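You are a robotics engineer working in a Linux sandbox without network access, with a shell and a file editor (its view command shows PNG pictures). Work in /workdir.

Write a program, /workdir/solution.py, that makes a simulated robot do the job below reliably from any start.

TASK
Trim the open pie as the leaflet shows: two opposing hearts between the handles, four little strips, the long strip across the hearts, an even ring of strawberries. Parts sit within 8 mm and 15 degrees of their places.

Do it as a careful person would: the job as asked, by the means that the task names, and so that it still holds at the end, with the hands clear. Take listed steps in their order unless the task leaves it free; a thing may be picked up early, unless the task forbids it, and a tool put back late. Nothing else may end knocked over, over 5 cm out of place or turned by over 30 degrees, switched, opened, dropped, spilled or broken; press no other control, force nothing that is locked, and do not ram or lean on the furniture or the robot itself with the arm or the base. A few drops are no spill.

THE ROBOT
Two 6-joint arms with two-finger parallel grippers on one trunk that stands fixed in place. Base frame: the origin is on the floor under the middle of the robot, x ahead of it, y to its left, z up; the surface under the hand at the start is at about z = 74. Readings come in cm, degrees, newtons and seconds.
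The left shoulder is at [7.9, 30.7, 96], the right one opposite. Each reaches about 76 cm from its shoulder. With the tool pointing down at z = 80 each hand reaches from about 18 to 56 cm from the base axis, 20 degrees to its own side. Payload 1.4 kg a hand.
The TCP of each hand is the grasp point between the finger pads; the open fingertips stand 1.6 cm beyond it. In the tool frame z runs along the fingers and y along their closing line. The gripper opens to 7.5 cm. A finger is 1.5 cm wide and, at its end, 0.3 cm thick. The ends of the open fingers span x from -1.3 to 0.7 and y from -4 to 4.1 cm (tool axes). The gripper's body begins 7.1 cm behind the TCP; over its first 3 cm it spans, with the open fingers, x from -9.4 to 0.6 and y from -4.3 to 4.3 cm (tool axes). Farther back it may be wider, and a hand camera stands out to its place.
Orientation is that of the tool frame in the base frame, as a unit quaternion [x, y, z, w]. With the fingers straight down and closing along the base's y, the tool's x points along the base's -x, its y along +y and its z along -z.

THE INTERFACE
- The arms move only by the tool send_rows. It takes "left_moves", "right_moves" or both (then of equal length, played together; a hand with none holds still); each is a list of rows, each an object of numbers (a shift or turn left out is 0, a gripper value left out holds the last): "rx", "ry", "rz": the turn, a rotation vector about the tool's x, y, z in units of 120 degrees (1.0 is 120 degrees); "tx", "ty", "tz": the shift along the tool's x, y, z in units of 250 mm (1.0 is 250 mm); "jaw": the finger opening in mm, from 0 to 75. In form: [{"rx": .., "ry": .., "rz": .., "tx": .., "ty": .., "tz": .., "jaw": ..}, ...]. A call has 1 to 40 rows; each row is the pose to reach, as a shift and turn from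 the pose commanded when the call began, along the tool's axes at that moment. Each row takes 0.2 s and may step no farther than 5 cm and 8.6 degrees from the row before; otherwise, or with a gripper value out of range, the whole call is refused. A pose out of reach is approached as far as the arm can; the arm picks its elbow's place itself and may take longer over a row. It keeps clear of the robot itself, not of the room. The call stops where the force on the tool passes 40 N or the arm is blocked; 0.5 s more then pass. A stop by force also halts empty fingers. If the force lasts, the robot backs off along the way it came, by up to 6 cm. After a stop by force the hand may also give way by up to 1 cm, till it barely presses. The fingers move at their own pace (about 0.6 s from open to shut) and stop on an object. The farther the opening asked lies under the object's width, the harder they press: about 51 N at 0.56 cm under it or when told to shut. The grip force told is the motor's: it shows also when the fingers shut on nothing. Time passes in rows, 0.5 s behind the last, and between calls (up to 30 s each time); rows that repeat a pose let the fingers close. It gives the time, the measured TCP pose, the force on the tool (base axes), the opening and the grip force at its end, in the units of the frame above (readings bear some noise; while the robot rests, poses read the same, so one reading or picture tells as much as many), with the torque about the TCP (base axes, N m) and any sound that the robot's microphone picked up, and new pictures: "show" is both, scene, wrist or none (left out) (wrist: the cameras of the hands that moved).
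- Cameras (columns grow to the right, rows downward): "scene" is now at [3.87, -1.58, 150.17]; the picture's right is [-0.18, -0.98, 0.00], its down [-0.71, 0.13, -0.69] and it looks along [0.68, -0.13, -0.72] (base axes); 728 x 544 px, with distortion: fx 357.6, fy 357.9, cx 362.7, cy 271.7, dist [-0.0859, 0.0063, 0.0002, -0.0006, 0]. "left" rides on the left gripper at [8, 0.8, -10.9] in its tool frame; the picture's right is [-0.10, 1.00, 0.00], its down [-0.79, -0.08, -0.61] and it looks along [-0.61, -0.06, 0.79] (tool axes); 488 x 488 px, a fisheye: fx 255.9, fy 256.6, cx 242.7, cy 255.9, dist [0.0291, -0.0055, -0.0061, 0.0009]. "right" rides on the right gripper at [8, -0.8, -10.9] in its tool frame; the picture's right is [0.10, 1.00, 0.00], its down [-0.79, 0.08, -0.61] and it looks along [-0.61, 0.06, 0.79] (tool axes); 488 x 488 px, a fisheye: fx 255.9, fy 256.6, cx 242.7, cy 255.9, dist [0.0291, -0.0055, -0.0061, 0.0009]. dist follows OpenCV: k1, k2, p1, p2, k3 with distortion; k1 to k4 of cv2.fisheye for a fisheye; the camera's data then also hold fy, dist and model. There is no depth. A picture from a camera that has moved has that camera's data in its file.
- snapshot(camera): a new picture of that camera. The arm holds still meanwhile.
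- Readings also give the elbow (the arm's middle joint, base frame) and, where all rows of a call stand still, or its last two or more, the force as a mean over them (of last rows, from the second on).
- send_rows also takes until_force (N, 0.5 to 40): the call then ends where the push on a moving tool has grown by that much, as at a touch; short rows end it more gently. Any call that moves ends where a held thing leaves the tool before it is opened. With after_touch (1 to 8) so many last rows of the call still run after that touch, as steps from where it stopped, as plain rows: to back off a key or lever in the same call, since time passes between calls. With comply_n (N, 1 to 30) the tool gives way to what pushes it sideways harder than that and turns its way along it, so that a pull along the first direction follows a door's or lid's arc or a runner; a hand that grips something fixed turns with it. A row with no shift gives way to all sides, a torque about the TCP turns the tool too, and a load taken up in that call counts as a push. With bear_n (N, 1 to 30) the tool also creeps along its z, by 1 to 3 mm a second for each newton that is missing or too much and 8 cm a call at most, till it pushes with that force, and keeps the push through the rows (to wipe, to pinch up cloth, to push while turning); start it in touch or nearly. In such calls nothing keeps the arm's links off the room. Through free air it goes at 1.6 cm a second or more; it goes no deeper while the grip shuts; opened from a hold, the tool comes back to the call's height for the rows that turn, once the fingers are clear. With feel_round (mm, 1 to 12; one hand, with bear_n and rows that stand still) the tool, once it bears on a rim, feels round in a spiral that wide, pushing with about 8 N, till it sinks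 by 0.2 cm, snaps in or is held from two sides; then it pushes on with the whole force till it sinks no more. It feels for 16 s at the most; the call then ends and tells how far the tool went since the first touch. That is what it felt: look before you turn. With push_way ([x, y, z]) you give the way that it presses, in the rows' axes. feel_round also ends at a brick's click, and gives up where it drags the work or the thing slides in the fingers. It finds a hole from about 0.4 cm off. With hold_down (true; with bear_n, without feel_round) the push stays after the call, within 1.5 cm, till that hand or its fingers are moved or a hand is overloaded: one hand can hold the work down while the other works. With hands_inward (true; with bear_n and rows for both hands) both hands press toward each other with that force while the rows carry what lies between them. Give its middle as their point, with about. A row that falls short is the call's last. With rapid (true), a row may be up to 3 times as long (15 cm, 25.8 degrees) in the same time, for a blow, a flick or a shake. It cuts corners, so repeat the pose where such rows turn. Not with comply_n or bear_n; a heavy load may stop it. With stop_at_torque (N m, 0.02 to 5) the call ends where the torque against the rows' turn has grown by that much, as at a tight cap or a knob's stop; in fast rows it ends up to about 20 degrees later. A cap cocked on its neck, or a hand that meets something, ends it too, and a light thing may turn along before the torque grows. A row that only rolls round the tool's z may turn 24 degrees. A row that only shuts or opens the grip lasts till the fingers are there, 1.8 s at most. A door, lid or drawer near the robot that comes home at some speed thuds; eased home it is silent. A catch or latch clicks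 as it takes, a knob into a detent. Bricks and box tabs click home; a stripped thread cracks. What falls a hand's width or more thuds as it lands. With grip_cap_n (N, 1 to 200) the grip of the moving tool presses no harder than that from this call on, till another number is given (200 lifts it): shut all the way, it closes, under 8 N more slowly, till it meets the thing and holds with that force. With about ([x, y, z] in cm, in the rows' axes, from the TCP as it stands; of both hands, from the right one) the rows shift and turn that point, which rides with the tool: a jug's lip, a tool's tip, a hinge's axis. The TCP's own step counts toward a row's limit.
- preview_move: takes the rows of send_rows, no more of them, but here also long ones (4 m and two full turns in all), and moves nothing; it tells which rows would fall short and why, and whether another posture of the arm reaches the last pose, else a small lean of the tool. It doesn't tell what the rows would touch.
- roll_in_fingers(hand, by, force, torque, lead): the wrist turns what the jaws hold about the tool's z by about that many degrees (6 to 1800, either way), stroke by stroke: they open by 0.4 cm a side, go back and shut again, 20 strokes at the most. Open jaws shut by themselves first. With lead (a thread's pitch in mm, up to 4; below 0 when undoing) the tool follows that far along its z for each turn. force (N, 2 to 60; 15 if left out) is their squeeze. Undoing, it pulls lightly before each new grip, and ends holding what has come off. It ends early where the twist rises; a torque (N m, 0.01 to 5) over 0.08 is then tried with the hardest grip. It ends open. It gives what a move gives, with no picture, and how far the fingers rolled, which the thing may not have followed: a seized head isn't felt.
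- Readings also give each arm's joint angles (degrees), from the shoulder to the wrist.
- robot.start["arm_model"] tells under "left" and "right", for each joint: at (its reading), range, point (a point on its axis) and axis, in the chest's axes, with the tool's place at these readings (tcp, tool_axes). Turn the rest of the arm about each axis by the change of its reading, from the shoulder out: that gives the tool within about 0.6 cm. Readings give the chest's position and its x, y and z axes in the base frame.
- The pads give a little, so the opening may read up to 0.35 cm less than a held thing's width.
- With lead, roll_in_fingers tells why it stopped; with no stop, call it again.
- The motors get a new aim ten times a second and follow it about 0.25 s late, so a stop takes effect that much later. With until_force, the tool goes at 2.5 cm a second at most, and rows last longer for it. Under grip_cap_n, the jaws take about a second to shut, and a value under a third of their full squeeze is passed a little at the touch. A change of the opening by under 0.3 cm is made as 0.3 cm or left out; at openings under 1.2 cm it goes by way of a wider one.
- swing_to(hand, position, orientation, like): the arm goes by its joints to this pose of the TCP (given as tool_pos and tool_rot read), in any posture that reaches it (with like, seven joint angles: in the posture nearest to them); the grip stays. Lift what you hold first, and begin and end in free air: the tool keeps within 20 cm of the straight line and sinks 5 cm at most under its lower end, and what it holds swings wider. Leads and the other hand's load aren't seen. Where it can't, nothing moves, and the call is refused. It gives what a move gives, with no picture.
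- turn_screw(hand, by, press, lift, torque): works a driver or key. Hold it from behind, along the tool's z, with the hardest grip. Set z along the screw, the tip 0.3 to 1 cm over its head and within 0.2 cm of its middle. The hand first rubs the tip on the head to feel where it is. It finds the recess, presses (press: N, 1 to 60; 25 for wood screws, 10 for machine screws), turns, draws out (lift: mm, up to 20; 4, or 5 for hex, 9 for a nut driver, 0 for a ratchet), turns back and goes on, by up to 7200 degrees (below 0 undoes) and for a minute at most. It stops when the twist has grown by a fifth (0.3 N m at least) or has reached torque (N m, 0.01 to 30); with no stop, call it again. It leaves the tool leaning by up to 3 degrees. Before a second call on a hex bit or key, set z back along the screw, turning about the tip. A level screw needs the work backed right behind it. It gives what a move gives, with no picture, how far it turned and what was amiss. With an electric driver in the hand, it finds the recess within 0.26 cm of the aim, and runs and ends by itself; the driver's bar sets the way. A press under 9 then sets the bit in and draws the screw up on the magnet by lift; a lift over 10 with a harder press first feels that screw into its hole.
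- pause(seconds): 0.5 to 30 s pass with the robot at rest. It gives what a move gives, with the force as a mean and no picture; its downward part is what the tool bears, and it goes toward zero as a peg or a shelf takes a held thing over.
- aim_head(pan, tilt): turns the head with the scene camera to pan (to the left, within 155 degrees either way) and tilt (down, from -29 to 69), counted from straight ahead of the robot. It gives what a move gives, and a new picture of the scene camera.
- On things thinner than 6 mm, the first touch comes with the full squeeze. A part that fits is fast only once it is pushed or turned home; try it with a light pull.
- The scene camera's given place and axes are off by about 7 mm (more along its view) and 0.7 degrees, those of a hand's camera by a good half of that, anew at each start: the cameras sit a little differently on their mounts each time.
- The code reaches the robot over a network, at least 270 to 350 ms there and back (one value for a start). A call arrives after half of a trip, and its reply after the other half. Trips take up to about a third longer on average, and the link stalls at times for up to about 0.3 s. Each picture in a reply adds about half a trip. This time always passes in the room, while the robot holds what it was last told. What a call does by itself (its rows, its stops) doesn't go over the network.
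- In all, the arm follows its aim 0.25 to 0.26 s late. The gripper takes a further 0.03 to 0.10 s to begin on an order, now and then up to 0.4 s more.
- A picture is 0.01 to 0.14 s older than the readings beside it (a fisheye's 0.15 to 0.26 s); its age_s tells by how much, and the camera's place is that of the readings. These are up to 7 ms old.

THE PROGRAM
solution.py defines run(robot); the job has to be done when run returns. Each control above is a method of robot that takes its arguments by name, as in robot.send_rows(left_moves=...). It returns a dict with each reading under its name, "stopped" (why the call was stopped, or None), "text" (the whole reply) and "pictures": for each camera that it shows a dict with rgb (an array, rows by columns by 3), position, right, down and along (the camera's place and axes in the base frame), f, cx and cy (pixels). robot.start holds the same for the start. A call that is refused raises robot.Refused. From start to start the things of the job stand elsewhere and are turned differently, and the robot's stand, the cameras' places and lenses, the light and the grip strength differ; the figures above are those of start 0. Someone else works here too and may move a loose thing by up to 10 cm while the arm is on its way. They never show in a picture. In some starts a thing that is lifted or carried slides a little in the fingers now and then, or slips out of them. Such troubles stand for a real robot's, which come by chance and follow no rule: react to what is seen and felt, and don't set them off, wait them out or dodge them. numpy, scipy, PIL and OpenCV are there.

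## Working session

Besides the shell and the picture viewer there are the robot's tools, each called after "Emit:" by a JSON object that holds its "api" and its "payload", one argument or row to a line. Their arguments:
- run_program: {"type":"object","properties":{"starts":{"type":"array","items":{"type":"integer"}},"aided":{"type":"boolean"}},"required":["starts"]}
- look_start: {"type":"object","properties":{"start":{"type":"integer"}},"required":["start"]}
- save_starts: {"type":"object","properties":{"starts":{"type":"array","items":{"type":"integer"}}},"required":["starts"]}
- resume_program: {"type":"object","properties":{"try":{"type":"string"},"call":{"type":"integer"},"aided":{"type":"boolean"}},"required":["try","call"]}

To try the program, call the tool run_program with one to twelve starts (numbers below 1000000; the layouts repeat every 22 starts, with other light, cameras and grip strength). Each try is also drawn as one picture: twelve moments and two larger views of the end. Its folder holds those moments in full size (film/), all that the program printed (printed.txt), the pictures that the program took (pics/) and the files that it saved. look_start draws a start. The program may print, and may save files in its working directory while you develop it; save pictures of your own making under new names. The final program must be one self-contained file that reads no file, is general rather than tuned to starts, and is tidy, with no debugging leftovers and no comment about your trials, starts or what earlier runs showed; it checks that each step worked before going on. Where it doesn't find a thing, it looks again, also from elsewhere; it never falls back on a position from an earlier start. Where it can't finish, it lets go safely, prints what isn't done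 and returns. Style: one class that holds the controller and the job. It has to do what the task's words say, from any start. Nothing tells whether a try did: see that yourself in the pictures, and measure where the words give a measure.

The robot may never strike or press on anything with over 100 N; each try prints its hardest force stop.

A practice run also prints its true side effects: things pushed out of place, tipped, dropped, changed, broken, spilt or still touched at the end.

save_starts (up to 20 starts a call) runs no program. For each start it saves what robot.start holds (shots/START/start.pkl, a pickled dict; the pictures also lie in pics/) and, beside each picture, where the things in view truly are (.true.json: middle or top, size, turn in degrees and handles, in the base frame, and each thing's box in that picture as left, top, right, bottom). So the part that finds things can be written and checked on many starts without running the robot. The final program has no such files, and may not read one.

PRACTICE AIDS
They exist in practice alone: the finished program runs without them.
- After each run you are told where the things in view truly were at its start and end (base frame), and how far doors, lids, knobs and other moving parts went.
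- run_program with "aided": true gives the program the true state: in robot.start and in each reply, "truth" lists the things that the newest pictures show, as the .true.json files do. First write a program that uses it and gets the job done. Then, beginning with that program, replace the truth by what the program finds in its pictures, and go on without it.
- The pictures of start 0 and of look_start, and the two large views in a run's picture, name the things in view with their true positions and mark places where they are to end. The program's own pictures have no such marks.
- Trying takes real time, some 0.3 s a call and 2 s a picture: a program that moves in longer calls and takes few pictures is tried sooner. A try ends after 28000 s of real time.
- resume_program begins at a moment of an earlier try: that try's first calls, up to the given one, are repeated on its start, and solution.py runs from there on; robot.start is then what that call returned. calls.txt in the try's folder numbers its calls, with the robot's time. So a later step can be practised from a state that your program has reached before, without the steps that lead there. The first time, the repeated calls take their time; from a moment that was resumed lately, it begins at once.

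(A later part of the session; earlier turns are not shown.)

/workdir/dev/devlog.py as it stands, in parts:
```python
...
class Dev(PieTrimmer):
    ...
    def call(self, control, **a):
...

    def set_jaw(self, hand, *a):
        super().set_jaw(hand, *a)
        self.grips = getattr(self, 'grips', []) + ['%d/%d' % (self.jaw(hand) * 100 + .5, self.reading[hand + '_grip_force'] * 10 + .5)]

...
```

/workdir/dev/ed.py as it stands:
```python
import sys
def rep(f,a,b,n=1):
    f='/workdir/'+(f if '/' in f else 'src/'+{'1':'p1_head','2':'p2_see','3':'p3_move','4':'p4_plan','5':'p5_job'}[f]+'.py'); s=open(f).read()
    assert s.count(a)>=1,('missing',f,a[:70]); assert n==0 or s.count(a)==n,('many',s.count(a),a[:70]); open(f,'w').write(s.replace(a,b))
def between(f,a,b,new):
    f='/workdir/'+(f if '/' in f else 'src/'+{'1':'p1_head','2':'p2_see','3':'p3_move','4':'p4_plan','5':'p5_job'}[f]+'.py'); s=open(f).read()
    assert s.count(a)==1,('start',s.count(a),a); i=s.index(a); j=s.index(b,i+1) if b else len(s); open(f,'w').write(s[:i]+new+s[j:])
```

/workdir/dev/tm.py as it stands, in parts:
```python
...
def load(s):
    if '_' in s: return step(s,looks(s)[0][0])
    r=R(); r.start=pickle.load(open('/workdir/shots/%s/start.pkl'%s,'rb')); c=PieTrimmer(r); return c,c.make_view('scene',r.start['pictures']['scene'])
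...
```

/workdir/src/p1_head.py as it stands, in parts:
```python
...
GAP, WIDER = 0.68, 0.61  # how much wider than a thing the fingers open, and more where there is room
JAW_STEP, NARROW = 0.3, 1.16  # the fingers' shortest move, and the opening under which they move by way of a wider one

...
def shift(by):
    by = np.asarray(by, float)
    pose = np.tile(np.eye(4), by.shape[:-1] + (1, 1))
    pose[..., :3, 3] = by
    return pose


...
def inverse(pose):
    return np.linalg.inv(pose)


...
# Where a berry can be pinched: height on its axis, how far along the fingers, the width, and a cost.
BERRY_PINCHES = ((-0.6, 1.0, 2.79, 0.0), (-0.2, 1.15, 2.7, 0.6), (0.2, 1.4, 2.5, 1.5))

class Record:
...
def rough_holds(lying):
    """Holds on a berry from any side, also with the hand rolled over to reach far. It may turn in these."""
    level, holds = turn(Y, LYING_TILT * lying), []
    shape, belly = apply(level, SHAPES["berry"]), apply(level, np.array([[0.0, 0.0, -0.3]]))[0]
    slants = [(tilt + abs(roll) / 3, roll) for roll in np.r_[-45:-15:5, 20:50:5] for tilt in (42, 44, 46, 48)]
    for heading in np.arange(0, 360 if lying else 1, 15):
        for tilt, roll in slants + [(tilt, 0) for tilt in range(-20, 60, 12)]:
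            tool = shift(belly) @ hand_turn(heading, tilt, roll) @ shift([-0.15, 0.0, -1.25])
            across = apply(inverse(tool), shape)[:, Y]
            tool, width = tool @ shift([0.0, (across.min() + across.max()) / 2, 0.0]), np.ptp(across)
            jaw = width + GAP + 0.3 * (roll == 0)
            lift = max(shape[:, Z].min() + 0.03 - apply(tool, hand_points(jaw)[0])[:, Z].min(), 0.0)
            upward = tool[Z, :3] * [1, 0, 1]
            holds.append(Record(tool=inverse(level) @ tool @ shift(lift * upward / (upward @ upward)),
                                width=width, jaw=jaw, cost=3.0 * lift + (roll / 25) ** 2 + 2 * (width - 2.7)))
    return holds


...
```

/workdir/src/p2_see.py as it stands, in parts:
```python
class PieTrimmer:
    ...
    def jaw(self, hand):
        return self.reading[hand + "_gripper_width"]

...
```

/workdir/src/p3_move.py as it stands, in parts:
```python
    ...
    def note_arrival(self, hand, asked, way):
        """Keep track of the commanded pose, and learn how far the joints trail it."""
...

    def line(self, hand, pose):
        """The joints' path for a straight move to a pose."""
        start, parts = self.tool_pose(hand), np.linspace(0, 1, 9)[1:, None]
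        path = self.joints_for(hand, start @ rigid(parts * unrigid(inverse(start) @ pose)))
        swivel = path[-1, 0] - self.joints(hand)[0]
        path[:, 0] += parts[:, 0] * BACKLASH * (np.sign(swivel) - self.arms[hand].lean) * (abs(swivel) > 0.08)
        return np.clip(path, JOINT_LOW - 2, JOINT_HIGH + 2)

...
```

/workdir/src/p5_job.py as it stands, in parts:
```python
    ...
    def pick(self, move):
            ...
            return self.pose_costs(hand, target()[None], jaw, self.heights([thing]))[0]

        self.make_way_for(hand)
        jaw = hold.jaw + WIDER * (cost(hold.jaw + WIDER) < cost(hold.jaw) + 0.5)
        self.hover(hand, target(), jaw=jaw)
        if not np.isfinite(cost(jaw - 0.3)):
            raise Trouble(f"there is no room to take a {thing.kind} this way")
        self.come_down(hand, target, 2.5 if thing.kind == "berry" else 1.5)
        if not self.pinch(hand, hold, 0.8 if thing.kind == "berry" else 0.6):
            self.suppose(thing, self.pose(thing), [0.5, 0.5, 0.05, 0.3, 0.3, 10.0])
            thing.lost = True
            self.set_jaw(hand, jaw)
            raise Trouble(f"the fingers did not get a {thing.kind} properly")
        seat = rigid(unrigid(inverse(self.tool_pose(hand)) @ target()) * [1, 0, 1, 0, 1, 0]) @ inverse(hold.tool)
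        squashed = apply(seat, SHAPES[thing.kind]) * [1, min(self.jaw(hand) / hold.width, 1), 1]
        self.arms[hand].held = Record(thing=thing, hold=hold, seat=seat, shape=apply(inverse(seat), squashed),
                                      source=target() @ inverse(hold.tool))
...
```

Emit:
{"api": "run_program", "payload": {
  "starts": [1,2,3,5,7,8,9,27]
}}

```text
start 1: the program ran to its end; ended at 813 s after 544 calls; force stops 0; side effects: none; picture: runs/037_start1/film.png
truly, at the start (base frame, cm): thick pastry heart middle [54.3, 27.8, 75.2], turned -75.0 degrees; thick pastry heart middle [55.4, 21.5, 75.2], turned -158.0 degrees; little pastry strip middle [45.0, 24.9, 75.2], turned -137.0 degrees; little pastry strip middle [47.2, 22.3, 75.2], turned 27.0 degrees; little pastry strip middle [49.1, 18.0, 75.2], turned 19.0 degrees; little pastry strip middle [49.8, 13.9, 75.2], turned -122.0 degrees; long pastry strip middle [56.3, 10.5, 75.2], turned 25.0 degrees; hulled strawberry middle [48.8, -30.0, 75.2], turned 46.0 degrees; hulled strawberry middle [68.8, -54.7, 75.7], turned 19.0 degrees; hulled strawberry middle [36.8, -33.7, 75.7], turned -103.0 degrees; hulled strawberry middle [73.7, -33.9, 75.7], turned -175.0 degrees; hulled strawberry middle [42.0, -33.0, 75.7], turned -153.0 degrees; hulled strawberry middle [37.5, -26.4, 75.7], turned -39.0 degrees; hulled strawberry middle [51.6, -44.1, 76.5], turned 76.0 degrees; hulled strawberry middle [38.9, -47.5, 75.7], turned 132.0 degrees; hulled strawberry middle [69.2, -35.5, 75.2], turned -89.0 degrees
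truly, at the end (base frame, cm): thick pastry heart middle [54.3, 27.5, 75.2], turned -72.0 degrees; thick pastry heart middle [55.5, 21.3, 75.2], turned -158.0 degrees; little pastry strip middle [45.0, 24.7, 75.2], turned -137.0 degrees; little pastry strip middle [47.3, 22.1, 75.2], turned 28.0 degrees; little pastry strip middle [49.2, 17.8, 75.2], turned 20.0 degrees; little pastry strip middle [49.8, 13.5, 75.2], turned -122.0 degrees; long pastry strip middle [56.3, 10.4, 75.2], turned 26.0 degrees; hulled strawberry middle [48.8, -30.0, 75.2], turned 46.0 degrees; hulled strawberry middle [68.7, -55.1, 75.7], turned 20.0 degrees; hulled strawberry middle [36.8, -33.7, 75.7], turned -103.0 degrees; hulled strawberry middle [73.7, -33.9, 75.7], turned -175.0 degrees; hulled strawberry middle [42.0, -33.0, 75.7], turned -153.0 degrees; hulled strawberry middle [37.5, -26.4, 75.7], turned -39.0 degrees; hulled strawberry middle [51.6, -44.4, 76.5], turned 76.0 degrees; hulled strawberry middle [38.9, -47.5, 75.7], turned 132.0 degrees; hulled strawberry middle [69.4, -35.8, 75.2], turned -82.0 degrees

start 2: the program ran to its end; ended at 802 s after 538 calls; force stops 0; side effects: tart berry9 broken; picture: runs/037_start2/film.png
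truly, at the start (base frame, cm): thick pastry heart middle [54.9, 43.0, 75.2], turned -112.0 degrees; thick pastry heart middle [51.2, 35.6, 75.2], turned -98.0 degrees; little pastry strip middle [46.0, 48.5, 75.2], turned -20.0 degrees; little pastry strip middle [44.7, 44.0, 75.2], turned -12.0 degrees; little pastry strip middle [43.4, 39.4, 75.2], turned -20.0 degrees; little pastry strip middle [42.0, 34.9, 75.2], turned -12.0 degrees; long pastry strip middle [44.1, 29.1, 75.2], turned -14.0 degrees; hulled strawberry middle [70.2, -23.6, 75.7], turned 51.0 degrees; hulled strawberry middle [58.3, -16.9, 76.5], turned -105.0 degrees; hulled strawberry middle [44.3, -8.1, 75.7], turned 87.0 degrees; hulled strawberry middle [39.7, -28.5, 75.7], turned 177.0 degrees; hulled strawberry middle [72.0, -18.4, 75.7], turned -178.0 degrees; hulled strawberry middle [57.5, -47.7, 75.7], turned 7.0 degrees; hulled strawberry middle [43.3, -38.9, 75.7], turned -131.0 degrees; hulled strawberry middle [33.4, -22.1, 75.7], turned 68.0 degrees; hulled strawberry middle [50.3, -17.1, 76.5], turned 162.0 degrees
truly, at the end (base frame, cm): thick pastry heart middle [56.3, 41.7, 75.2], turned -115.0 degrees; thick pastry heart middle [51.9, 35.1, 75.2], turned -97.0 degrees; little pastry strip middle [46.6, 47.8, 75.2], turned -19.0 degrees; little pastry strip middle [45.4, 43.3, 75.2], turned -11.0 degrees; little pastry strip middle [42.6, 39.3, 75.2], turned -18.0 degrees; little pastry strip middle [42.9, 34.3, 75.2], turned -11.0 degrees; long pastry strip middle [45.2, 29.1, 75.2], turned -14.0 degrees; hulled strawberry middle [70.2, -23.6, 75.7], turned 51.0 degrees; hulled strawberry middle [58.8, -18.1, 76.5], turned -107.0 degrees; hulled strawberry middle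 [44.3, -8.1, 75.7], turned 87.0 degrees; hulled strawberry middle [39.7, -28.5, 75.7], turned 177.0 degrees; hulled strawberry middle [72.0, -18.4, 75.7], turned -178.0 degrees; hulled strawberry middle [57.5, -47.8, 75.7], turned 6.0 degrees; hulled strawberry middle [43.3, -38.9, 75.7], turned -131.0 degrees; hulled strawberry middle [33.4, -22.1, 75.7], turned 68.0 degrees; hulled strawberry middle [50.7, -17.7, 76.5], turned 160.0 degrees

start 3: the program ran to its end; ended at 807 s after 535 calls; force stops 0; side effects: none; picture: runs/037_start3/film.png
truly, at the start (base frame, cm): thick pastry heart middle [57.8, 35.4, 75.2], turned -117.0 degrees; thick pastry heart middle [55.0, 27.5, 75.2], turned -101.0 degrees; little pastry strip middle [50.5, 40.6, 75.2], turned -23.0 degrees; little pastry strip middle [48.9, 36.2, 75.2], turned -15.0 degrees; little pastry strip middle [47.4, 31.7, 75.2], turned -23.0 degrees; little pastry strip middle [45.8, 27.3, 75.2], turned -15.0 degrees; long pastry strip middle [45.5, 20.7, 75.2], turned 133.0 degrees; hulled strawberry middle [52.1, -44.5, 76.5], turned -139.0 degrees; hulled strawberry middle [71.8, -39.6, 75.7], turned 129.0 degrees; hulled strawberry middle [64.5, -40.4, 76.5], turned -166.0 degrees; hulled strawberry middle [72.3, -29.7, 75.7], turned -141.0 degrees; hulled strawberry middle [28.1, -29.7, 75.7], turned -14.0 degrees; hulled strawberry middle [49.7, -51.3, 75.7], turned -38.0 degrees; hulled strawberry middle [38.8, -46.8, 75.7], turned -65.0 degrees; hulled strawberry middle [61.2, -33.6, 76.5], turned -80.0 degrees; hulled strawberry middle [35.5, -38.4, 75.7], turned -142.0 degrees
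truly, at the end (base frame, cm): thick pastry heart middle [56.3, 33.6, 75.2], turned -119.0 degrees; thick pastry heart middle [53.6, 25.4, 75.2], turned -106.0 degrees; little pastry strip middle [48.6, 39.0, 75.2], turned -24.0 degrees; little pastry strip middle [47.3, 34.5, 75.2], turned -17.0 degrees; little pastry strip middle [45.7, 30.1, 75.2], turned -25.0 degrees; little pastry strip middle [44.0, 25.8, 75.2], turned -18.0 degrees; long pastry strip middle [45.6, 21.2, 75.2], turned 133.0 degrees; hulled strawberry middle [52.2, -44.9, 76.5], turned -139.0 degrees; hulled strawberry middle [71.8, -39.6, 75.7], turned 129.0 degrees; hulled strawberry middle [64.5, -41.5, 76.5], turned -168.0 degrees; hulled strawberry middle [72.3, -29.7, 75.7], turned -141.0 degrees; hulled strawberry middle [28.1, -29.7, 75.7], turned -14.0 degrees; hulled strawberry middle [49.3, -51.3, 75.7], turned -28.0 degrees; hulled strawberry middle [38.8, -46.8, 75.7], turned -65.0 degrees; hulled strawberry middle [61.1, -33.2, 76.5], turned -74.0 degrees; hulled strawberry middle [35.5, -38.4, 75.7], turned -142.0 degrees

start 5: the program ran to its end; ended at 854 s after 542 calls; force stops 0; side effects: tart band broken; picture: runs/037_start5/film.png
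truly, at the start (base frame, cm): thick pastry heart middle [48.6, 7.5, 75.2], turned 11.0 degrees; thick pastry heart middle [44.6, -1.0, 75.2], turned 46.0 degrees; little pastry strip middle [39.4, 11.7, 75.2], turned -13.0 degrees; little pastry strip middle [38.7, 7.1, 75.2], turned -5.0 degrees; little pastry strip middle [37.9, 2.4, 75.2], turned -13.0 degrees; little pastry strip middle [37.1, -2.2, 75.2], turned -5.0 degrees; long pastry strip middle [38.7, -9.4, 75.2], turned -13.0 degrees; hulled strawberry middle [55.0, -69.5, 76.5], turned -40.0 degrees; hulled strawberry middle [64.1, -60.5, 75.7], turned 109.0 degrees; hulled strawberry middle [26.5, -46.2, 75.7], turned -25.0 degrees; hulled strawberry middle [44.4, -78.7, 75.7], turned 143.0 degrees; hulled strawberry middle [64.6, -77.1, 75.7], turned -73.0 degrees; hulled strawberry middle [73.1, -50.6, 75.7], turned -103.0 degrees; hulled strawberry middle [24.8, -59.4, 75.7], turned 127.0 degrees; hulled strawberry middle [56.2, -60.9, 76.5], turned -114.0 degrees; hulled strawberry middle [37.7, -39.3, 75.7], turned 112.0 degrees
truly, at the end (base frame, cm): thick pastry heart middle [48.5, 9.4, 75.2], turned 11.0 degrees; thick pastry heart middle [44.2, 1.0, 75.2], turned 44.0 degrees; little pastry strip middle [39.4, 13.9, 75.2], turned -16.0 degrees; little pastry strip middle [38.5, 9.3, 75.2], turned -7.0 degrees; little pastry strip middle [37.6, 4.6, 75.2], turned -15.0 degrees; little pastry strip middle [36.6, 0.0, 75.2], turned -7.0 degrees; long pastry strip middle [38.2, -9.8, 74.3], turned -12.0 degrees; hulled strawberry middle [57.1, -68.3, 76.5], turned -42.0 degrees; hulled strawberry middle [64.6, -60.5, 75.7], turned 104.0 degrees; hulled strawberry middle [26.5, -46.2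, 75.7], turned -25.0 degrees; hulled strawberry middle [44.6, -78.7, 75.7], turned 147.0 degrees; hulled strawberry middle [64.6, -77.1, 75.7], turned -73.0 degrees; hulled strawberry middle [73.1, -50.6, 75.7], turned -103.0 degrees; hulled strawberry middle [24.8, -59.4, 75.7], turned 127.0 degrees; hulled strawberry middle [58.6, -60.0, 76.5], turned -114.0 degrees; hulled strawberry middle [37.7, -39.3, 75.7], turned 112.0 degrees

start 7: the program ran to its end; ended at 825 s after 536 calls; force stops 0; side effects: none; picture: runs/037_start7/film.png
truly, at the start (base frame, cm): thick pastry heart middle [57.1, 29.7, 75.2], turned -47.0 degrees; thick pastry heart middle [54.3, 22.6, 75.2], turned -88.0 degrees; little pastry strip middle [46.9, 34.4, 75.2], turned -10.0 degrees; little pastry strip middle [46.4, 29.7, 75.2], turned -2.0 degrees; little pastry strip middle [44.6, 25.4, 75.2], turned 141.0 degrees; little pastry strip middle [45.3, 20.4, 75.2], turned -2.0 degrees; long pastry strip middle [48.4, 15.0, 75.2], turned -4.0 degrees; hulled strawberry middle [67.3, -51.7, 75.7], turned 14.0 degrees; hulled strawberry middle [77.7, -37.9, 75.7], turned -135.0 degrees; hulled strawberry middle [32.0, -52.6, 75.7], turned 6.0 degrees; hulled strawberry middle [74.4, -29.2, 75.7], turned 15.0 degrees; hulled strawberry middle [41.2, -51.6, 75.7], turned -8.0 degrees; hulled strawberry middle [57.6, -61.3, 75.7], turned -56.0 degrees; hulled strawberry middle [58.5, -30.0, 76.5], turned 92.0 degrees; hulled strawberry middle [49.4, -49.9, 76.5], turned 47.0 degrees; hulled strawberry middle [54.1, -35.7, 76.5], turned -156.0 degrees
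truly, at the end (base frame, cm): thick pastry heart middle [56.3, 27.6, 75.2], turned -45.0 degrees; thick pastry heart middle [53.6, 20.9, 75.2], turned -88.0 degrees; little pastry strip middle [46.1, 32.5, 75.2], turned -10.0 degrees; little pastry strip middle [45.6, 27.8, 75.2], turned -1.0 degrees; little pastry strip middle [44.1, 23.0, 75.2], turned 142.0 degrees; little pastry strip middle [44.6, 18.5, 75.2], turned -2.0 degrees; long pastry strip middle [47.9, 15.3, 75.2], turned -5.0 degrees; hulled strawberry middle [67.3, -51.7, 75.7], turned 14.0 degrees; hulled strawberry middle [77.7, -37.9, 75.7], turned -135.0 degrees; hulled strawberry middle [32.0, -52.6, 75.7], turned 6.0 degrees; hulled strawberry middle [74.4, -29.2, 75.7], turned 15.0 degrees; hulled strawberry middle [37.8, -45.4, 75.7], turned -7.0 degrees; hulled strawberry middle [57.6, -61.3, 75.7], turned -56.0 degrees; hulled strawberry middle [59.0, -28.1, 76.5], turned 90.0 degrees; hulled strawberry middle [49.7, -48.5, 76.5], turned 45.0 degrees; hulled strawberry middle [54.1, -36.2, 76.5], turned -151.0 degrees

start 8: the program ran to its end; ended at 813 s after 539 calls; force stops 0; side effects: none; picture: runs/037_start8/film.png
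truly, at the start (base frame, cm): thick pastry heart middle [43.6, 2.8, 75.2], turned -124.0 degrees; thick pastry heart middle [39.9, -4.7, 75.2], turned -108.0 degrees; little pastry strip middle [37.6, 9.9, 75.2], turned -103.0 degrees; little pastry strip middle [34.8, 4.6, 75.2], turned -22.0 degrees; little pastry strip middle [32.8, 0.4, 75.2], turned -30.0 degrees; little pastry strip middle [30.7, -3.8, 75.2], turned -22.0 degrees; long pastry strip middle [31.8, -9.9, 75.2], turned -24.0 degrees; hulled strawberry middle [34.7, -44.8, 75.7], turned 77.0 degrees; hulled strawberry middle [33.6, -80.8, 75.7], turned 85.0 degrees; hulled strawberry middle [55.4, -54.4, 76.5], turned -61.0 degrees; hulled strawberry middle [26.7, -59.6, 75.7], turned -106.0 degrees; hulled strawberry middle [28.2, -34.6, 75.7], turned 51.0 degrees; hulled strawberry middle [61.2, -58.8, 75.7], turned 133.0 degrees; hulled strawberry middle [53.6, -74.5, 76.5], turned -28.0 degrees; hulled strawberry middle [28.8, -66.3, 75.7], turned 119.0 degrees; hulled strawberry middle [39.2, -57.8, 76.5], turned -96.0 degrees
truly, at the end (base frame, cm): thick pastry heart middle [43.9, 3.0, 75.2], turned -121.0 degrees; thick pastry heart middle [39.8, -4.5, 75.2], turned -108.0 degrees; little pastry strip middle [37.5, 9.7, 75.2], turned -105.0 degrees; little pastry strip middle [34.8, 4.7, 75.2], turned -22.0 degrees; little pastry strip middle [32.7, 0.5, 75.2], turned -30.0 degrees; little pastry strip middle [30.7, -3.7, 75.2], turned -22.0 degrees; long pastry strip middle [31.4, -10.1, 75.2], turned -24.0 degrees; hulled strawberry middle [34.7, -44.8, 75.7], turned 77.0 degrees; hulled strawberry middle [33.6, -80.8, 75.7], turned 85.0 degrees; hulled strawberry middle [55.8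, -54.1, 76.5], turned -63.0 degrees; hulled strawberry middle [26.7, -59.6, 75.7], turned -106.0 degrees; hulled strawberry middle [28.2, -34.6, 75.7], turned 51.0 degrees; hulled strawberry middle [60.8, -59.5, 75.7], turned 136.0 degrees; hulled strawberry middle [53.5, -74.8, 76.5], turned -28.0 degrees; hulled strawberry middle [28.8, -66.3, 75.7], turned 119.0 degrees; hulled strawberry middle [39.0, -58.1, 76.5], turned -96.0 degrees

start 9: the program ran to its end; ended at 912 s after 617 calls; force stops 0; side effects: none; picture: runs/037_start9/film.png
truly, at the start (base frame, cm): thick pastry heart middle [62.0, 24.7, 75.2], turned -44.0 degrees; thick pastry heart middle [60.8, 15.6, 75.2], turned -79.0 degrees; little pastry strip middle [51.5, 25.9, 75.2], turned -1.0 degrees; little pastry strip middle [51.8, 21.3, 75.2], turned 7.0 degrees; little pastry strip middle [52.1, 16.6, 75.2], turned -1.0 degrees; little pastry strip middle [52.4, 11.9, 75.2], turned 7.0 degrees; long pastry strip middle [56.3, 7.1, 75.2], turned 5.0 degrees; hulled strawberry middle [51.6, -46.4, 76.5], turned -52.0 degrees; hulled strawberry middle [40.9, -40.5, 75.7], turned -170.0 degrees; hulled strawberry middle [38.1, -20.7, 75.7], turned 27.0 degrees; hulled strawberry middle [71.2, -55.3, 75.7], turned 48.0 degrees; hulled strawberry middle [79.3, -40.0, 75.7], turned -17.0 degrees; hulled strawberry middle [40.9, -29.6, 75.7], turned -18.0 degrees; hulled strawberry middle [61.3, -56.4, 76.5], turned -58.0 degrees; hulled strawberry middle [37.6, -58.4, 75.7], turned -76.0 degrees; hulled strawberry middle [43.5, -51.6, 75.2], turned -84.0 degrees
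truly, at the end (base frame, cm): thick pastry heart middle [62.5, 24.8, 75.2], turned -43.0 degrees; thick pastry heart middle [61.0, 15.6, 75.2], turned -79.0 degrees; little pastry strip middle [51.9, 26.0, 75.2], turned -1.0 degrees; little pastry strip middle [51.9, 21.3, 75.2], turned 7.0 degrees; little pastry strip middle [52.4, 16.7, 75.2], turned -1.0 degrees; little pastry strip middle [52.6, 12.0, 75.2], turned 7.0 degrees; long pastry strip middle [56.5, 7.1, 75.2], turned 5.0 degrees; hulled strawberry middle [52.0, -46.5, 76.5], turned -53.0 degrees; hulled strawberry middle [40.9, -40.5, 75.7], turned -170.0 degrees; hulled strawberry middle [38.1, -20.7, 75.7], turned 27.0 degrees; hulled strawberry middle [71.2, -55.3, 75.7], turned 48.0 degrees; hulled strawberry middle [79.3, -40.0, 75.7], turned -17.0 degrees; hulled strawberry middle [40.9, -29.6, 75.7], turned -18.0 degrees; hulled strawberry middle [61.8, -56.1, 76.5], turned -56.0 degrees; hulled strawberry middle [37.6, -58.4, 75.7], turned -76.0 degrees; hulled strawberry middle [43.6, -51.2, 75.2], turned -85.0 degrees

start 27: the program ran to its end; ended at 835 s after 542 calls; force stops 0; side effects: none; picture: runs/037_start27/film.png
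truly, at the start (base frame, cm): thick pastry heart middle [48.6, 7.5, 75.2], turned 11.0 degrees; thick pastry heart middle [44.6, -1.0, 75.2], turned 46.0 degrees; little pastry strip middle [39.4, 11.7, 75.2], turned -13.0 degrees; little pastry strip middle [38.7, 7.1, 75.2], turned -5.0 degrees; little pastry strip middle [37.9, 2.4, 75.2], turned -13.0 degrees; little pastry strip middle [37.1, -2.2, 75.2], turned -5.0 degrees; long pastry strip middle [38.7, -9.4, 75.2], turned -13.0 degrees; hulled strawberry middle [55.0, -69.5, 76.5], turned -40.0 degrees; hulled strawberry middle [64.1, -60.5, 75.7], turned 109.0 degrees; hulled strawberry middle [26.5, -46.2, 75.7], turned -25.0 degrees; hulled strawberry middle [44.4, -78.7, 75.7], turned 143.0 degrees; hulled strawberry middle [64.6, -77.1, 75.7], turned -73.0 degrees; hulled strawberry middle [73.1, -50.6, 75.7], turned -103.0 degrees; hulled strawberry middle [24.8, -59.4, 75.7], turned 127.0 degrees; hulled strawberry middle [56.2, -60.9, 76.5], turned -114.0 degrees; hulled strawberry middle [37.7, -39.3, 75.7], turned 112.0 degrees
truly, at the end (base frame, cm): thick pastry heart middle [49.0, 8.9, 75.2], turned 8.0 degrees; thick pastry heart middle [44.1, -0.5, 75.2], turned 44.0 degrees; little pastry strip middle [39.5, 12.2, 75.2], turned -16.0 degrees; little pastry strip middle [38.4, 7.8, 75.2], turned -8.0 degrees; little pastry strip middle [37.5, 3.2, 75.2], turned -16.0 degrees; little pastry strip middle [36.6, -1.4, 75.2], turned -8.0 degrees; long pastry strip middle [38.4, -9.9, 74.5], turned -12.0 degrees; hulled strawberry middle [56.4, -68.3, 76.5], turned -43.0 degrees; hulled strawberry middle [66.2, -69.5, 75.7], turned 98.0 degrees; hulled strawberry middle [26.5, -46.2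, 75.7], turned -25.0 degrees; hulled strawberry middle [44.7, -78.7, 75.7], turned 149.0 degrees; hulled strawberry middle [64.6, -77.1, 75.7], turned -73.0 degrees; hulled strawberry middle [73.1, -50.6, 75.7], turned -103.0 degrees; hulled strawberry middle [24.8, -59.4, 75.7], turned 127.0 degrees; hulled strawberry middle [58.5, -59.5, 76.5], turned -115.0 degrees; hulled strawberry middle [37.7, -39.3, 75.7], turned 112.0 degrees
```

```bash
cd /workdir && cat > dev/g8.py <<'E'
import numpy as np,glob,sys
# i w ask | dt m F s | dt j F s | j F
for w in map(float,sys.argv[2:]):
  for f in sorted(glob.glob('runs/%s_*/grip.npy'%sys.argv[1])):
    A=np.load(f)
    for i in np.unique(A[A[:,1]==w,0]):
        B=A[A[:,0]==i]; s=''; last=None
        for k,r in enumerate(B):
            key=(round(r[4]*100/7),r[2]==1.155)
            if last is None or abs(r[4]-last[0])>.06 or key[1]!=last[1]: s+=' |%d%s'%(round(100*r[4]),'D'*int(key[1])); last=(r[4],key[1])
            dev=round((r[11]-r[4]+.3)*100)
            s+=' '+('(%+d)'%round((r[8]-r[4]+.3)*100) if abs(r[8]-r[11])>.05 else '')+('%+d/'%dev if not -4<=dev<=7 else '')+'%d'%round((r[9]+r[12])*5)+'!'*int(r[10])
        print(f.split('start')[1][:2].strip('/'),s)
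E
python dev/g8.py 037 1.1 4.3 3.6 2.79
```

```text
1  |140D 2 |129 12 +9/1 15 10 |136D 11 2 7 2 4 7 |129 10 12 |136D 10 7 |140 0 7 2 5 0 2 2 +9/0 0 |133 10 +9/0 8 2 12 10
2  |139D 0 4 |132 20 |134D 15 16 2 3 2 2 1 1 0 |130 19 20 |137D 19 |139 +9/1 +9/0 4 1 4 3 3 0 4 2 3 2 2 8 4
27  |141D 2 |129 12 10 13 |137D 10 2 3 6 1 1 0 1 0 1 0 |137 1 1 +11/0 +11/0 +11/0 +11/2 1 0 0 |129 1 0 0 1 0 0
3  |130 15 2 14 |134D 14 22 4 6 |141D 5 |130 14 20 |134D 11 12 14 3 |141D 2 |141 0 |131 16 18 1 16 15 |138 0 2 |131 13 2 |138 6 0 +8/0 4 1
5  |139D 8 8 |133 (+30)10 |136D 10 10 6 8 |129 11 (-21)-11/111 (-21)-35/219 |136D 0 0 2 |133 0 1 0 1 0 1 0 0 0 1 0 0 0 +10/0 0 0 +9/1
7  |141D 1 |130 16 20 |136D 12 2 0 |130 +10/18 |139D 6 2 2 1 0 0 |130 21 18 |136 14 1 0 15 +8/0 +8/0 12 16 +8/1 6 16 0 +8/1 15 20
8  |140D 2 |130 14 +9/0 +9/0 +9/0 +9/0 +9/1 12 |140D 4 |130 17 22 |136D 16 3 |130 19 |134D 20 |136 12 1 14 6 2 0 9 6 2 |130 6 +8/0 |139 +8/1 1 0 0
9  |140D 3 |130 +8/6 |140D 8 4 5 1 0 |130 17 +9/0 +9/0 +9/0 +9/0 +9/0 +9/0 +9/0 14 11 |136 +9/0 +9/0 +9/0 12 11 +8/0 +8/0 +8/0 0 12 0 +9/0 +9/0
1  |444 8! 9 |451 8 7 5 4 8 |444 8 |438 12 8 |444 12 8 |438 12 10! 15! |444 10 |434 14! 14
2  |449 6 10 6 5 4 4 4 2 4 10 |434 14! 12! 12! |442 12 8 10 11 12!
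27  |448 4 8 4 4 3 6 7 6 |441 12 12 13 10 8 14 12 8 12 4
3  |448 8 2 8 5 6 10 2 9 |437 10 11 10 |445 9 |435 -8/17 +13/2 6 4 8 10
5  |449 2 4 2 2 6 |456 2 6 |445 4 |439 4 8 8 10 |445 8 9 |439 10 11 8 7
7  |449 10 7 4 6 10 5 8 4 10 |436 11 12! 15! 10 |444 13 |436 17! 11 6! 8!
8  |450 8 6 7 9 4 6 8 8 |439 8 10 |445 6 8 |437 12 12 12 12 |445 8 |436 8
9  |450 10 6 8 8 4 10 6 4 |443 14 10 16 16 8! 10 16 16 9 8
1  |381 10 12 12 17 11 8 10 |374 13 |367 12 13 |374 13 |364 14 12 |371 14 10 |364 14 10 |371 16
2  |379 2 6 5 8 4 8 6 6 |370 12 11 7 7 7 8 15 10 10 8
27  |384 4 |376 3 10 9 14 |384 12 12 10 |369 8 10 12 9 15 13 14 12 14 10
3  |381 9 6 6 9 5 7 8 4 |371 10 11 |365 14 12 12 |371 12 8 |365 18 15 10
5  |384 7 4 |377 10 4 9 7 8 8 13 12 |367 19 18 8 |374 12 |364 14 10 |371 10 9
7  |385 6 |376 10 11 4 5 |383 11 12 |374 6 |367 12 11 |374 13 |365 18 20 |372 21 |365 15 16 |372 18 10
8  |378 8 8 4 9 6 3 6 9 11 |367 18 12 12 10 |374 8 |367 13 16 13 |374 14
9  |375 6 12 9 |381 12 15 19 12 15 |372 12 |366 18 14 |372 10 14 |366 15 15 |372 12 12 |366 16
1  |301 12 6 4 0 2 0 1 0 |283 +9/34! |290 18 |283 +9/34! |290 17 |283 +9/34! |290 15 |283 +9/32! |290 20 |283 +9/34! |290 20
1  |294 23 |301 14 14 |294 24 |301 16 12 |294 24 |301 18 |294 28 36 |287 +9/44! +9/46 |294 28 38 |287 +9/40 +9/50 |294 24 36
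1  |297 24 13 |304 8 |294 22 |301 14 10 |294 24 |301 16 |294 25 |287 +9/37! 42! +9/44 |294 30 |287 +9/34! 42! +9/44 |294 28 |287 +9/38!
2  |300 10 4 7 4 16 14 10 3 |293 23 34 22 32 21 32 20 28 23 33
2  |302 10 |295 24 15 |302 11 6 |295 22 14 |302 14 |283 +9/44! |293 32 36 |283 +9/42! |293 30 36 |283 +9/49! |293 30 42 26
2  |298 10 12 3 2 4 |305 2 1 0 |283 32 +8/39! 43 |295 (-1)+11/20! |286 0 0 0 0 0 0
27  |300 15 6 6 22 18 12 8 6 |285 38 |293 24 |285 37 |293 24 |285 31! |293 23 |285 35 |293 22 |285 37 |293 24
27  |296 16 16 0 |304 0 1 1 0 0 |293 0 1 0 1 0 0 0 2 1 0
27  |300 8 4 2 18 14 10 8 6 |293 19 |285 36 |293 23 |285 39 24 |293 17 |285 36 22 |293 18 |285 31
3  |301 14 5 8 9 |294 18 8 |301 4 8 |291 16 |285 32 18 |293 9 |286 28 16 30 21 |293 12 |285 29
3  |301 14 12 |294 28 14 |302 14 6 |294 22 18 30 |286 +8/36 47 26 +8/38! 49 28 +8/38 48 31
3  |298 18 10 8 8 11 10 10 5 |291 24 |285 38 21 |293 21 |283 35 28 |290 24 14 28 22
5  |299 12 10 12 7 18 15 13 11 |286 43 |292 27 |286 39 |292 29 |286 43 |292 24 |286 39 |292 26 |286 35 |292 22
5  |296 19 14 18 |303 0 0 1 |296 0 0 |286 2 0 1 |292 0 0 0 2 1 1 1
5  |303 10 5 4 |296 18 16 12 |303 9 10 |292 19 |286 32 |292 25 |286 38 |292 25 |286 36 26 37 24 |292 20
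7  |299 6 6 2 2 4 0 2 0 |290 22 30 26 |284 32 |290 18 22 20 23 22 16
7  |304 2 |295 15 5 4 6 4 6 2 16 |284 30 20 |293 10 |286 30 14 |293 11 |286 28 16 |293 13
7  |297 6 3 6 6 6 2 0 0 |290 12 10 20 14 12 24 15 11 28 16
8  |298 20 16 |304 12 |296 28 22 |303 10 |296 28 19 |283 +10/54 |292 34 +8/49! |286 +8/44! +10/53 |292 34 +8/42 |286 +8/47! +10/53 |292 32
8  |299 5 10 2 2 1 0 0 0 |292 16 |283 +8/34 |290 20 16 34 20 |283 39 |290 24 20 31
8  |302 3 9 5 3 0 1 0 1 |292 16 |285 36 |291 21 |283 33 |290 21 13 31 24 15 36
9  |301 4 3 0 0 0 0 1 0 |291 19 |285 32 |291 20 |285 34 |291 20 |285 34 |291 14 |285 38 |291 16 |285 31
9  |301 10 4 2 4 |294 +12/59 |301 +14/90 +20/96 +17/121 +23/132 +23/128 |294 +27/140 0 0 0 0 0 1 0
9  |301 16 9 |294 29 20 |301 15 10 |294 26 |301 17 |291 29 40 |285 +9/48 |294 28 |288 44 +9/48! |294 28 |288 40 +9/47! |294 30
9  |298 14 10 |304 10 |294 23 15 |301 12 9 2 |285 +9/34 |291 24 |285 +9/28 |294 22 |288 37 |294 27 |288 33 |294 21 |288 33 |294 23
```

```bash
cd /workdir && python - <<'E'
import sys; sys.path.insert(0,'dev')
from ed import *
between('3','    def set_jaw(self','    def line(self','''    def set_jaw(self, hand, opening):
        self.call("send_rows", **{hand + "_moves": [{"jaw": 10.0 * min(opening, 7.5)}] * 2}, show="none")
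        self.note_arrival(hand, self.arms[hand].command, np.zeros(6))

    def feels_grip(self, hand, least):
        """Whether the fingers press with this force. Where one reading leaves a doubt, up to three are taken."""
        forces = [self.reading[hand + "_grip_force"]]
        while len(forces) < 3 and abs(np.mean(forces) - least) < 0.3:
            self.call("pause", seconds=0.5)
            forces.append(self.reading[hand + "_grip_force"])
        return np.mean(forces) > least

    def pinch(self, hand, hold):
        """Take hold of soft food: one shortest step from just beside it, and from a little nearer if that is loose.

        Fingers that are held back from the opening asked press on, so less is asked than the step that they make.
        """
        for attempt in range(4):
            if attempt:
                self.set_jaw(hand, hold.jaw)
            self.set_jaw(hand, max(hold.width - 0.1 - 0.07 * attempt, 1.07 - 0.025 * attempt) + JAW_STEP)
            start = self.jaw(hand)
            rounded_up = start - NARROW > 0.6 * JAW_STEP
            self.set_jaw(hand, max(start - 0.72 * JAW_STEP, NARROW) if rounded_up else start - JAW_STEP + 0.03)
            self.call("pause", seconds=0.5)
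            if self.feels_grip(hand, 0.5):
                return True
        return False

''')
rep('1','JAW_STEP, NARROW = 0.3, 1.16 ','JAW_STEP, NARROW = 0.3, 1.152 ')
rep('1','((-0.6, 1.0, 2.79, 0.0), (-0.2, 1.15, 2.7, 0.6), (0.2, 1.4, 2.5, 1.5))','((-0.6, 1.0, 2.79, 0.0), (-0.2, 1.15, 2.78, 0.6), (0.2, 1.4, 2.76, 1.5))')
rep('1','holds.append(Record(tool=inverse(level) @ tool @ shift(lift * upward / (upward @ upward)),\n                                width=width, jaw','holds.append(Record(tool=inverse(level) @ tool @ shift(lift * upward / (upward @ upward)),\n                                width=width + 0.07, jaw')
rep('5','self.pinch(hand, hold, 0.8 if thing.kind == "berry" else 0.6)','self.pinch(hand, hold)')
E
for s in 2 6 8 10 11; do grep -E "PICK|PUT|settled" runs/036_start$s/log.txt | awk '/PICK/{for(i=1;i<=NF;i++) if($i=="tilt") t=$(i+1); h=$5} /settled/{st=$0; sub(/.*settled/,"",st)} /PUT berry/{if($0~/miss/){o=$0; sub(/.*off/,"",o); sub(/miss.*/,"",o); p=$0; sub(/.*seen/,"",p); sub(/yaw.*/,"",p); print h,t,p,o,st}}'; done | sed 's/  */ /g' | sort -k2 -t/ -n | cut -c1-120
```

```text
right 2/2 [ 50.4 -13.29 80. ] [ 0.07 -0.04 0. ] [0.08 0.04 0.09]
right 2/2 [ 50.98 -25.75 80.01] [-0.15 0.17 0.01] [ 0.04 0.08 -0.06]
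right 2/2 [ 55.97 -42.17 80. ] [-0.27 0.08 0. ] [ 0.05 0.05 -0.06]
right 2/2 [ 56.35 -27.78 80. ] [-0.04 -0.09 0. ] [-0.07 -0.11 -0.09]
right 6/6 [ 53.17 -12.11 80. ] [ 0.05 -0.18 -0. ] [ 0.07 -0.02 -0. ]
right 7/6 [ 50.84 -44.13 80. ] [-0.12 -0.19 0. ] [-0. -0.08 0.07]
right 10/10 [52.07 -2.35 80. ] [ 0.02 -0.2 0. ] [ 0.06 -0.02 0.17]
right 17/18 [ 45.12 -15. 79.99] [ 0.03 0.07 -0.01] [ 0.07 -0.05 -0.05]
right 17/18 [ 59.65 -32.16 80.01] [0.03 0.07 0.01] [ 0.01 0.14 -0.07]
right 17/18 [53.4 -8.68 80. ] [-0.09 0.01 -0. ] [-0.03 0.07 -0.03]
right 18/18 [ 52.98 -13.21 79.98] [-0.03 -0.17 -0.02] [ 0.06 0.05 -0.06]
right 18/18 [39.51 -7.54 80. ] [ 0.18 -0.11 -0. ] [ 0.15 -0.05 0.01]
right 21/22 [44.67 2.96 80. ] [-0.09 0.03 -0. ] [-0.03 0.03 0.04]
right 21/22 [56.34 -7.52 80. ] [-0.04 -0.12 -0. ] [ 0.01 -0.08 -0.02]
right 25/26 [ 59.51 -37.91 80. ] [-0.05 -0.11 -0. ] [-0.02 0.06 0. ]
right 25/26 [41.34 -2.23 79.98] [-0.14 -0.06 -0.02] [-0.03 0.06 0. ]
right 25/26 [46.69 -3.9 79.98] [-0.08 -0.04 -0.02] [-0.01 0.08 -0.06]
right 26/26 [ 39.58 -13.5 79.98] [-0.19 -0.05 -0.02] [-0.06 -0.04 -0.03]
right 26/26 [41.29 12.38 80. ] [-0.12 -0.03 -0. ] [-0.06 0.02 -0.08]
right 26/26 [47.8 4.43 79.99] [-0.05 0.06 -0.01] [0.03 0.01 0.04]
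right 29/30 [ 47.52 -13.73 79.98] [-0.31 -0.09 -0.02] [-0.15 0.04 -0.07]
right 29/30 [57.11 -3.24 80. ] [ 0.06 0.02 -0. ] [0.05 0.04 0.16]
right 30/30 [ 45.65 -27.51 79.99] [-0.19 0.08 -0.01] [-0.07 0.04 -0.11]
right 30/30 [ 60.95 -19.85 79.99] [-0.1 0.05 -0.01] [-0.07 0.06 -0.07]
left 34/34 [53.27 -3.06 80. ] [-0.13 0.07 -0. ] [-0.09 0.01 0.1 ]
left 34/34 [55.3 7.85 79.99] [ 0.03 -0.08 -0.01] [ 0.12 -0.13 -0.08]
right 33/34 [42.37 2.63 79.98] [-0.19 -0.03 -0.02] [-0.02 -0. -0.01]
right 33/34 [46.58 14.21 79.99] [-0.11 0.07 -0.01] [-0.07 0.13 -0.09]
right 33/34 [55.24 2.36 79.99] [-0.05 -0. -0.01] [ 0.05 0. -0.14]
right 33/34 [56.31 -1.74 79.99] [-0.07 0.11 -0.01] [0.02 0.09 0.07]
right 34/34 [ 45.55 -42.15 79.99] [-0.16 0.01 -0.01] [-0.13 0.05 -0.1 ]
right 34/34 [49.76 1.16 79.97] [-0.29 -0.15 -0.03] [ 0.04 -0.06 0.13]
right 34/34 [52.92 -3. 79.96] [-0.45 0.13 -0.04] [0.03 0.12 0.07]
right 34/34 [53.18 2.77 80.01] [0.06 0.12 0.01] [0.02 0.04 0.13]
right 37/38 [52.01 12.3 79.99] [ 0.02 -0.13 -0.01] [ 0.01 -0.04 -0.13]
right 38/38 [ 66.19 -18.79 79.97] [-0.22 -0.18 -0.03] [ 0.05 -0.19 0.03]
right 42/42 [ 42.29 -32.12 79.98] [-0.25 -0.06 -0.02] [-0.06 -0.03 -0.16]
right 42/42 [38.21 2.32 79.99] [ 0.02 -0.01 -0.01] [0.08 0.1 0.03]
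right 42/42 [39.35 1.21 79.99] [-0.17 0.09 -0.01] [-0.05 0.08 -0.04]
right 44/42 [ 42.38 -37.85 79.97] [-0.12 -0.23 -0.03] [ 0.02 -0.08 0.17]
right 45/46 [38.16 7.95 79.99] [-0.02 0.05 -0.01] [ 0.05 0.09 -0.03]
right 46/46 [ 55.69 -17.74 79.97] [-0.23 0.03 -0.03] [-0.1 0.04 -0.14]
right 46/46 [ 69.63 -14.45 79.95] [-0.37 -0.06 -0.05] [-0. -0.04 0.1 ]
right 46/46 [36.1 -3.32 79.97] [-0.23 0.11 -0.03] [-0.07 0.01 -0.12]
right 46/46 [36.41 -9.11 79.99] [-0.02 -0.11 -0.01] [-0.02 -0.02 0.14]
right 46/46 [53.24 -7.61 79.98] [-0.22 -0.13 -0.02] [-0.08 -0.11 -0.1 ]
right 46/46 [67.25 -4.27 79.96] [-0.29 -0.17 -0.04] [0.05 0.01 0.08]
right 47/46 [62.49 -2.08 79.98] [ 0.05 -0.12 -0.02] [ 0.18 -0.04 -0. ]
right 49/50 [70.25 -8.86 79.96] [-0.16 -0.03 -0.04] [ 0.06 -0.05 0.16]
right 50/50 [ 42.5 -11.83 80. ] [-0.07 0.07 -0. ] [-0.05 0.07 0.1 ]
right 50/50 [39.12 -1.78 79.97] [-0.18 0.06 -0.03] [0.01 0.04 0.05]
```

```bash
cd /workdir && cat dev/pm.py; sed -n 1,60p dev/off.py
```

```text
from off import *
class H(PieTrimmer):
    only=None
    def edges_of(self,view,thing,eye):
        e=super().edges_of(view,thing,eye)
        return e if self.only is None or thing.kind!='pie' else [e[self.only]]
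for tag in sys.argv[1:]:
    L=looks(tag); R=[]
    for n,cam in L[1:90:2]:
        c,v=step(tag,n,cam,H)
        if cam!='scene': c.hide_hand(v)
        f=c.fit(v,c.pie)
        if f.gain is None or f.shown<.3: continue
        c.accept(c.pie,f); c.only=1
        try: g=c.fit(v,c.pie)
        except Exception: continue
        R.append('%d%s:%.2f/%.2f/%.2f/%.2f'%(n,cam[0],f.shown,f.misfit,g.shown,g.misfit))
    print(tag,' '.join(x.replace('0.','.') for x in R))
import sys,pickle,time,json,glob,os; sys.path.insert(0,'/workdir/dev')
import lib
exec(''.join(open(f).read() for f in sorted(glob.glob('/workdir/src/p?_*.py')))+'\nVERBOSE,STOP=False,""\n'+open('/workdir/dev/devlog.py').read())
def overlay(c,view,k=2,gain=1.25):
    im=cv2.resize(np.ascontiguousarray(view.lens['rgb']),None,fx=k,fy=k,interpolation=cv2.INTER_CUBIC).astype(float)*gain
    im[cv2.resize(view.hidden,None,fx=k,fy=k,interpolation=0)>0]+=[0,0,40]
    cam=c.camera_pose(view); L=[t for t in (c.pie,*c.parts) if t.origin is not None]
    if view.camera!='scene': L.append(Record(kind='fingers',origin=np.eye(4),hand=view.camera,seen=c.looks,lost=False))
    for t in L:
        rel=inverse(cam)@c.pose(t)
        if unit(rel[:3,3])[2]<.2: continue
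        col=(0,255,0) if t.seen==c.looks else (255,0,255) if t.lost else (255,255,0)
        if t.kind=='berry' and c.is_lying(t) and t.seen==c.looks: col=(0,255,255)
        for P,N,*_ in c.edges_of(view,t,inverse(rel)[:3,3]):
            for u,v in (project(view.lens,apply(rel,P))+.5)*k:
                if 0<=u<im.shape[1]-1 and 0<=v<im.shape[0]-1: im[int(v):int(v)+1+(k>1),int(u):int(u)+1+(k>1)]=col
    return im if view.camera=='scene' else im[::-1,::-1]
def mapim(c):
    im=np.zeros(MAP_SHAPE+(3,)); im[c.table]=110; im[c.ground>74.1]=(200,200,120); im[c.clutter]=(60,60,200)
    for t in (c.pie,*c.parts):
        if t.origin is not None: draw(im,apply(c.pose(t),SHAPES[t.kind]),(255,0,255) if t.lost else (0,255,255) if t.kind=='berry' and c.is_lying(t) else (200,0,0) if t.kind in('berry','pie') else (255,255,255))
    return im[::-1,::-1]
def unplain(x,memo):
    if isinstance(x,dict):
        if '__rec__' in x:
            if x['__rec__'] not in memo: memo[x['__rec__']]=Record(**{k:unplain(v,memo) for k,v in x.items() if k!='__rec__'})
            return memo[x['__rec__']]
        return {k:unplain(v,memo) for k,v in x.items()}
    if isinstance(x,list): return [unplain(v,memo) for v in x]
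    return x
def restore(path,cls=None):
    d=unplain(pickle.load(open(path,'rb')),{}); c=object.__new__(cls or PieTrimmer); c.__dict__.update(d)
    g,c.table,c.clutter,c.reserved=[cv2.imdecode(m,0)>0 for m in d['maps']]; c.ground=np.where(g,BOARD,TABLE).astype(np.float32)
    for t in (c.pie,*c.parts): t.__dict__.setdefault('doubts',0); t.__dict__.setdefault('sought',False)
    return c
def rundir(tag):
    return sorted(glob.glob('/workdir/runs/'+(tag if '_' in tag else '*_start'+tag)))[-1]
def step(tag,n,cam='*',cls=None):
    "controller before the study of call n, and its view"
    d=rundir(tag); f=glob.glob('%s/s%03d_%s.pkl'%(d,n,cam))[0]; cam=f.split('_')[-1][:-4]; c=restore(f,cls); p=c.reading['pictures'][cam]
    best=None
    for g in glob.glob('%s/pics/*_%s.json'%(d,cam)):
        j=json.load(open(g)); e=length(np.array(j['position'])-p['position'])+length(np.array(j['along'])-p['along'])+abs(j['age_s']-p['age_s'])
        if best is None or e<best[0]: best=e,g
    p['rgb']=cv2.imread(best[1][:-4]+'png')[:,:,::-1].copy()
    return c,c.make_view(cam,p)
def looks(tag): return [(int(os.path.basename(f)[1:].split('_')[0]),f.split('_')[-1][:-4]) for f in sorted(glob.glob(rundir(tag)+'/s[0-9]*.pkl'),key=lambda f:int(os.path.basename(f)[1:].split('_')[0]))]
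def grid(ims,w):
    h=max(i.shape[0] for i in ims); v=max(i.shape[1] for i in ims); ims=[np.pad(i,((0,h-i.shape[0]),(0,v-i.shape[1]),(0,0))) for i in ims]; ims+=[0*ims[0]]*(-len(ims)%w)
    return np.vstack([np.hstack(ims[i:i+w]) for i in range(0,len(ims),w)])
```

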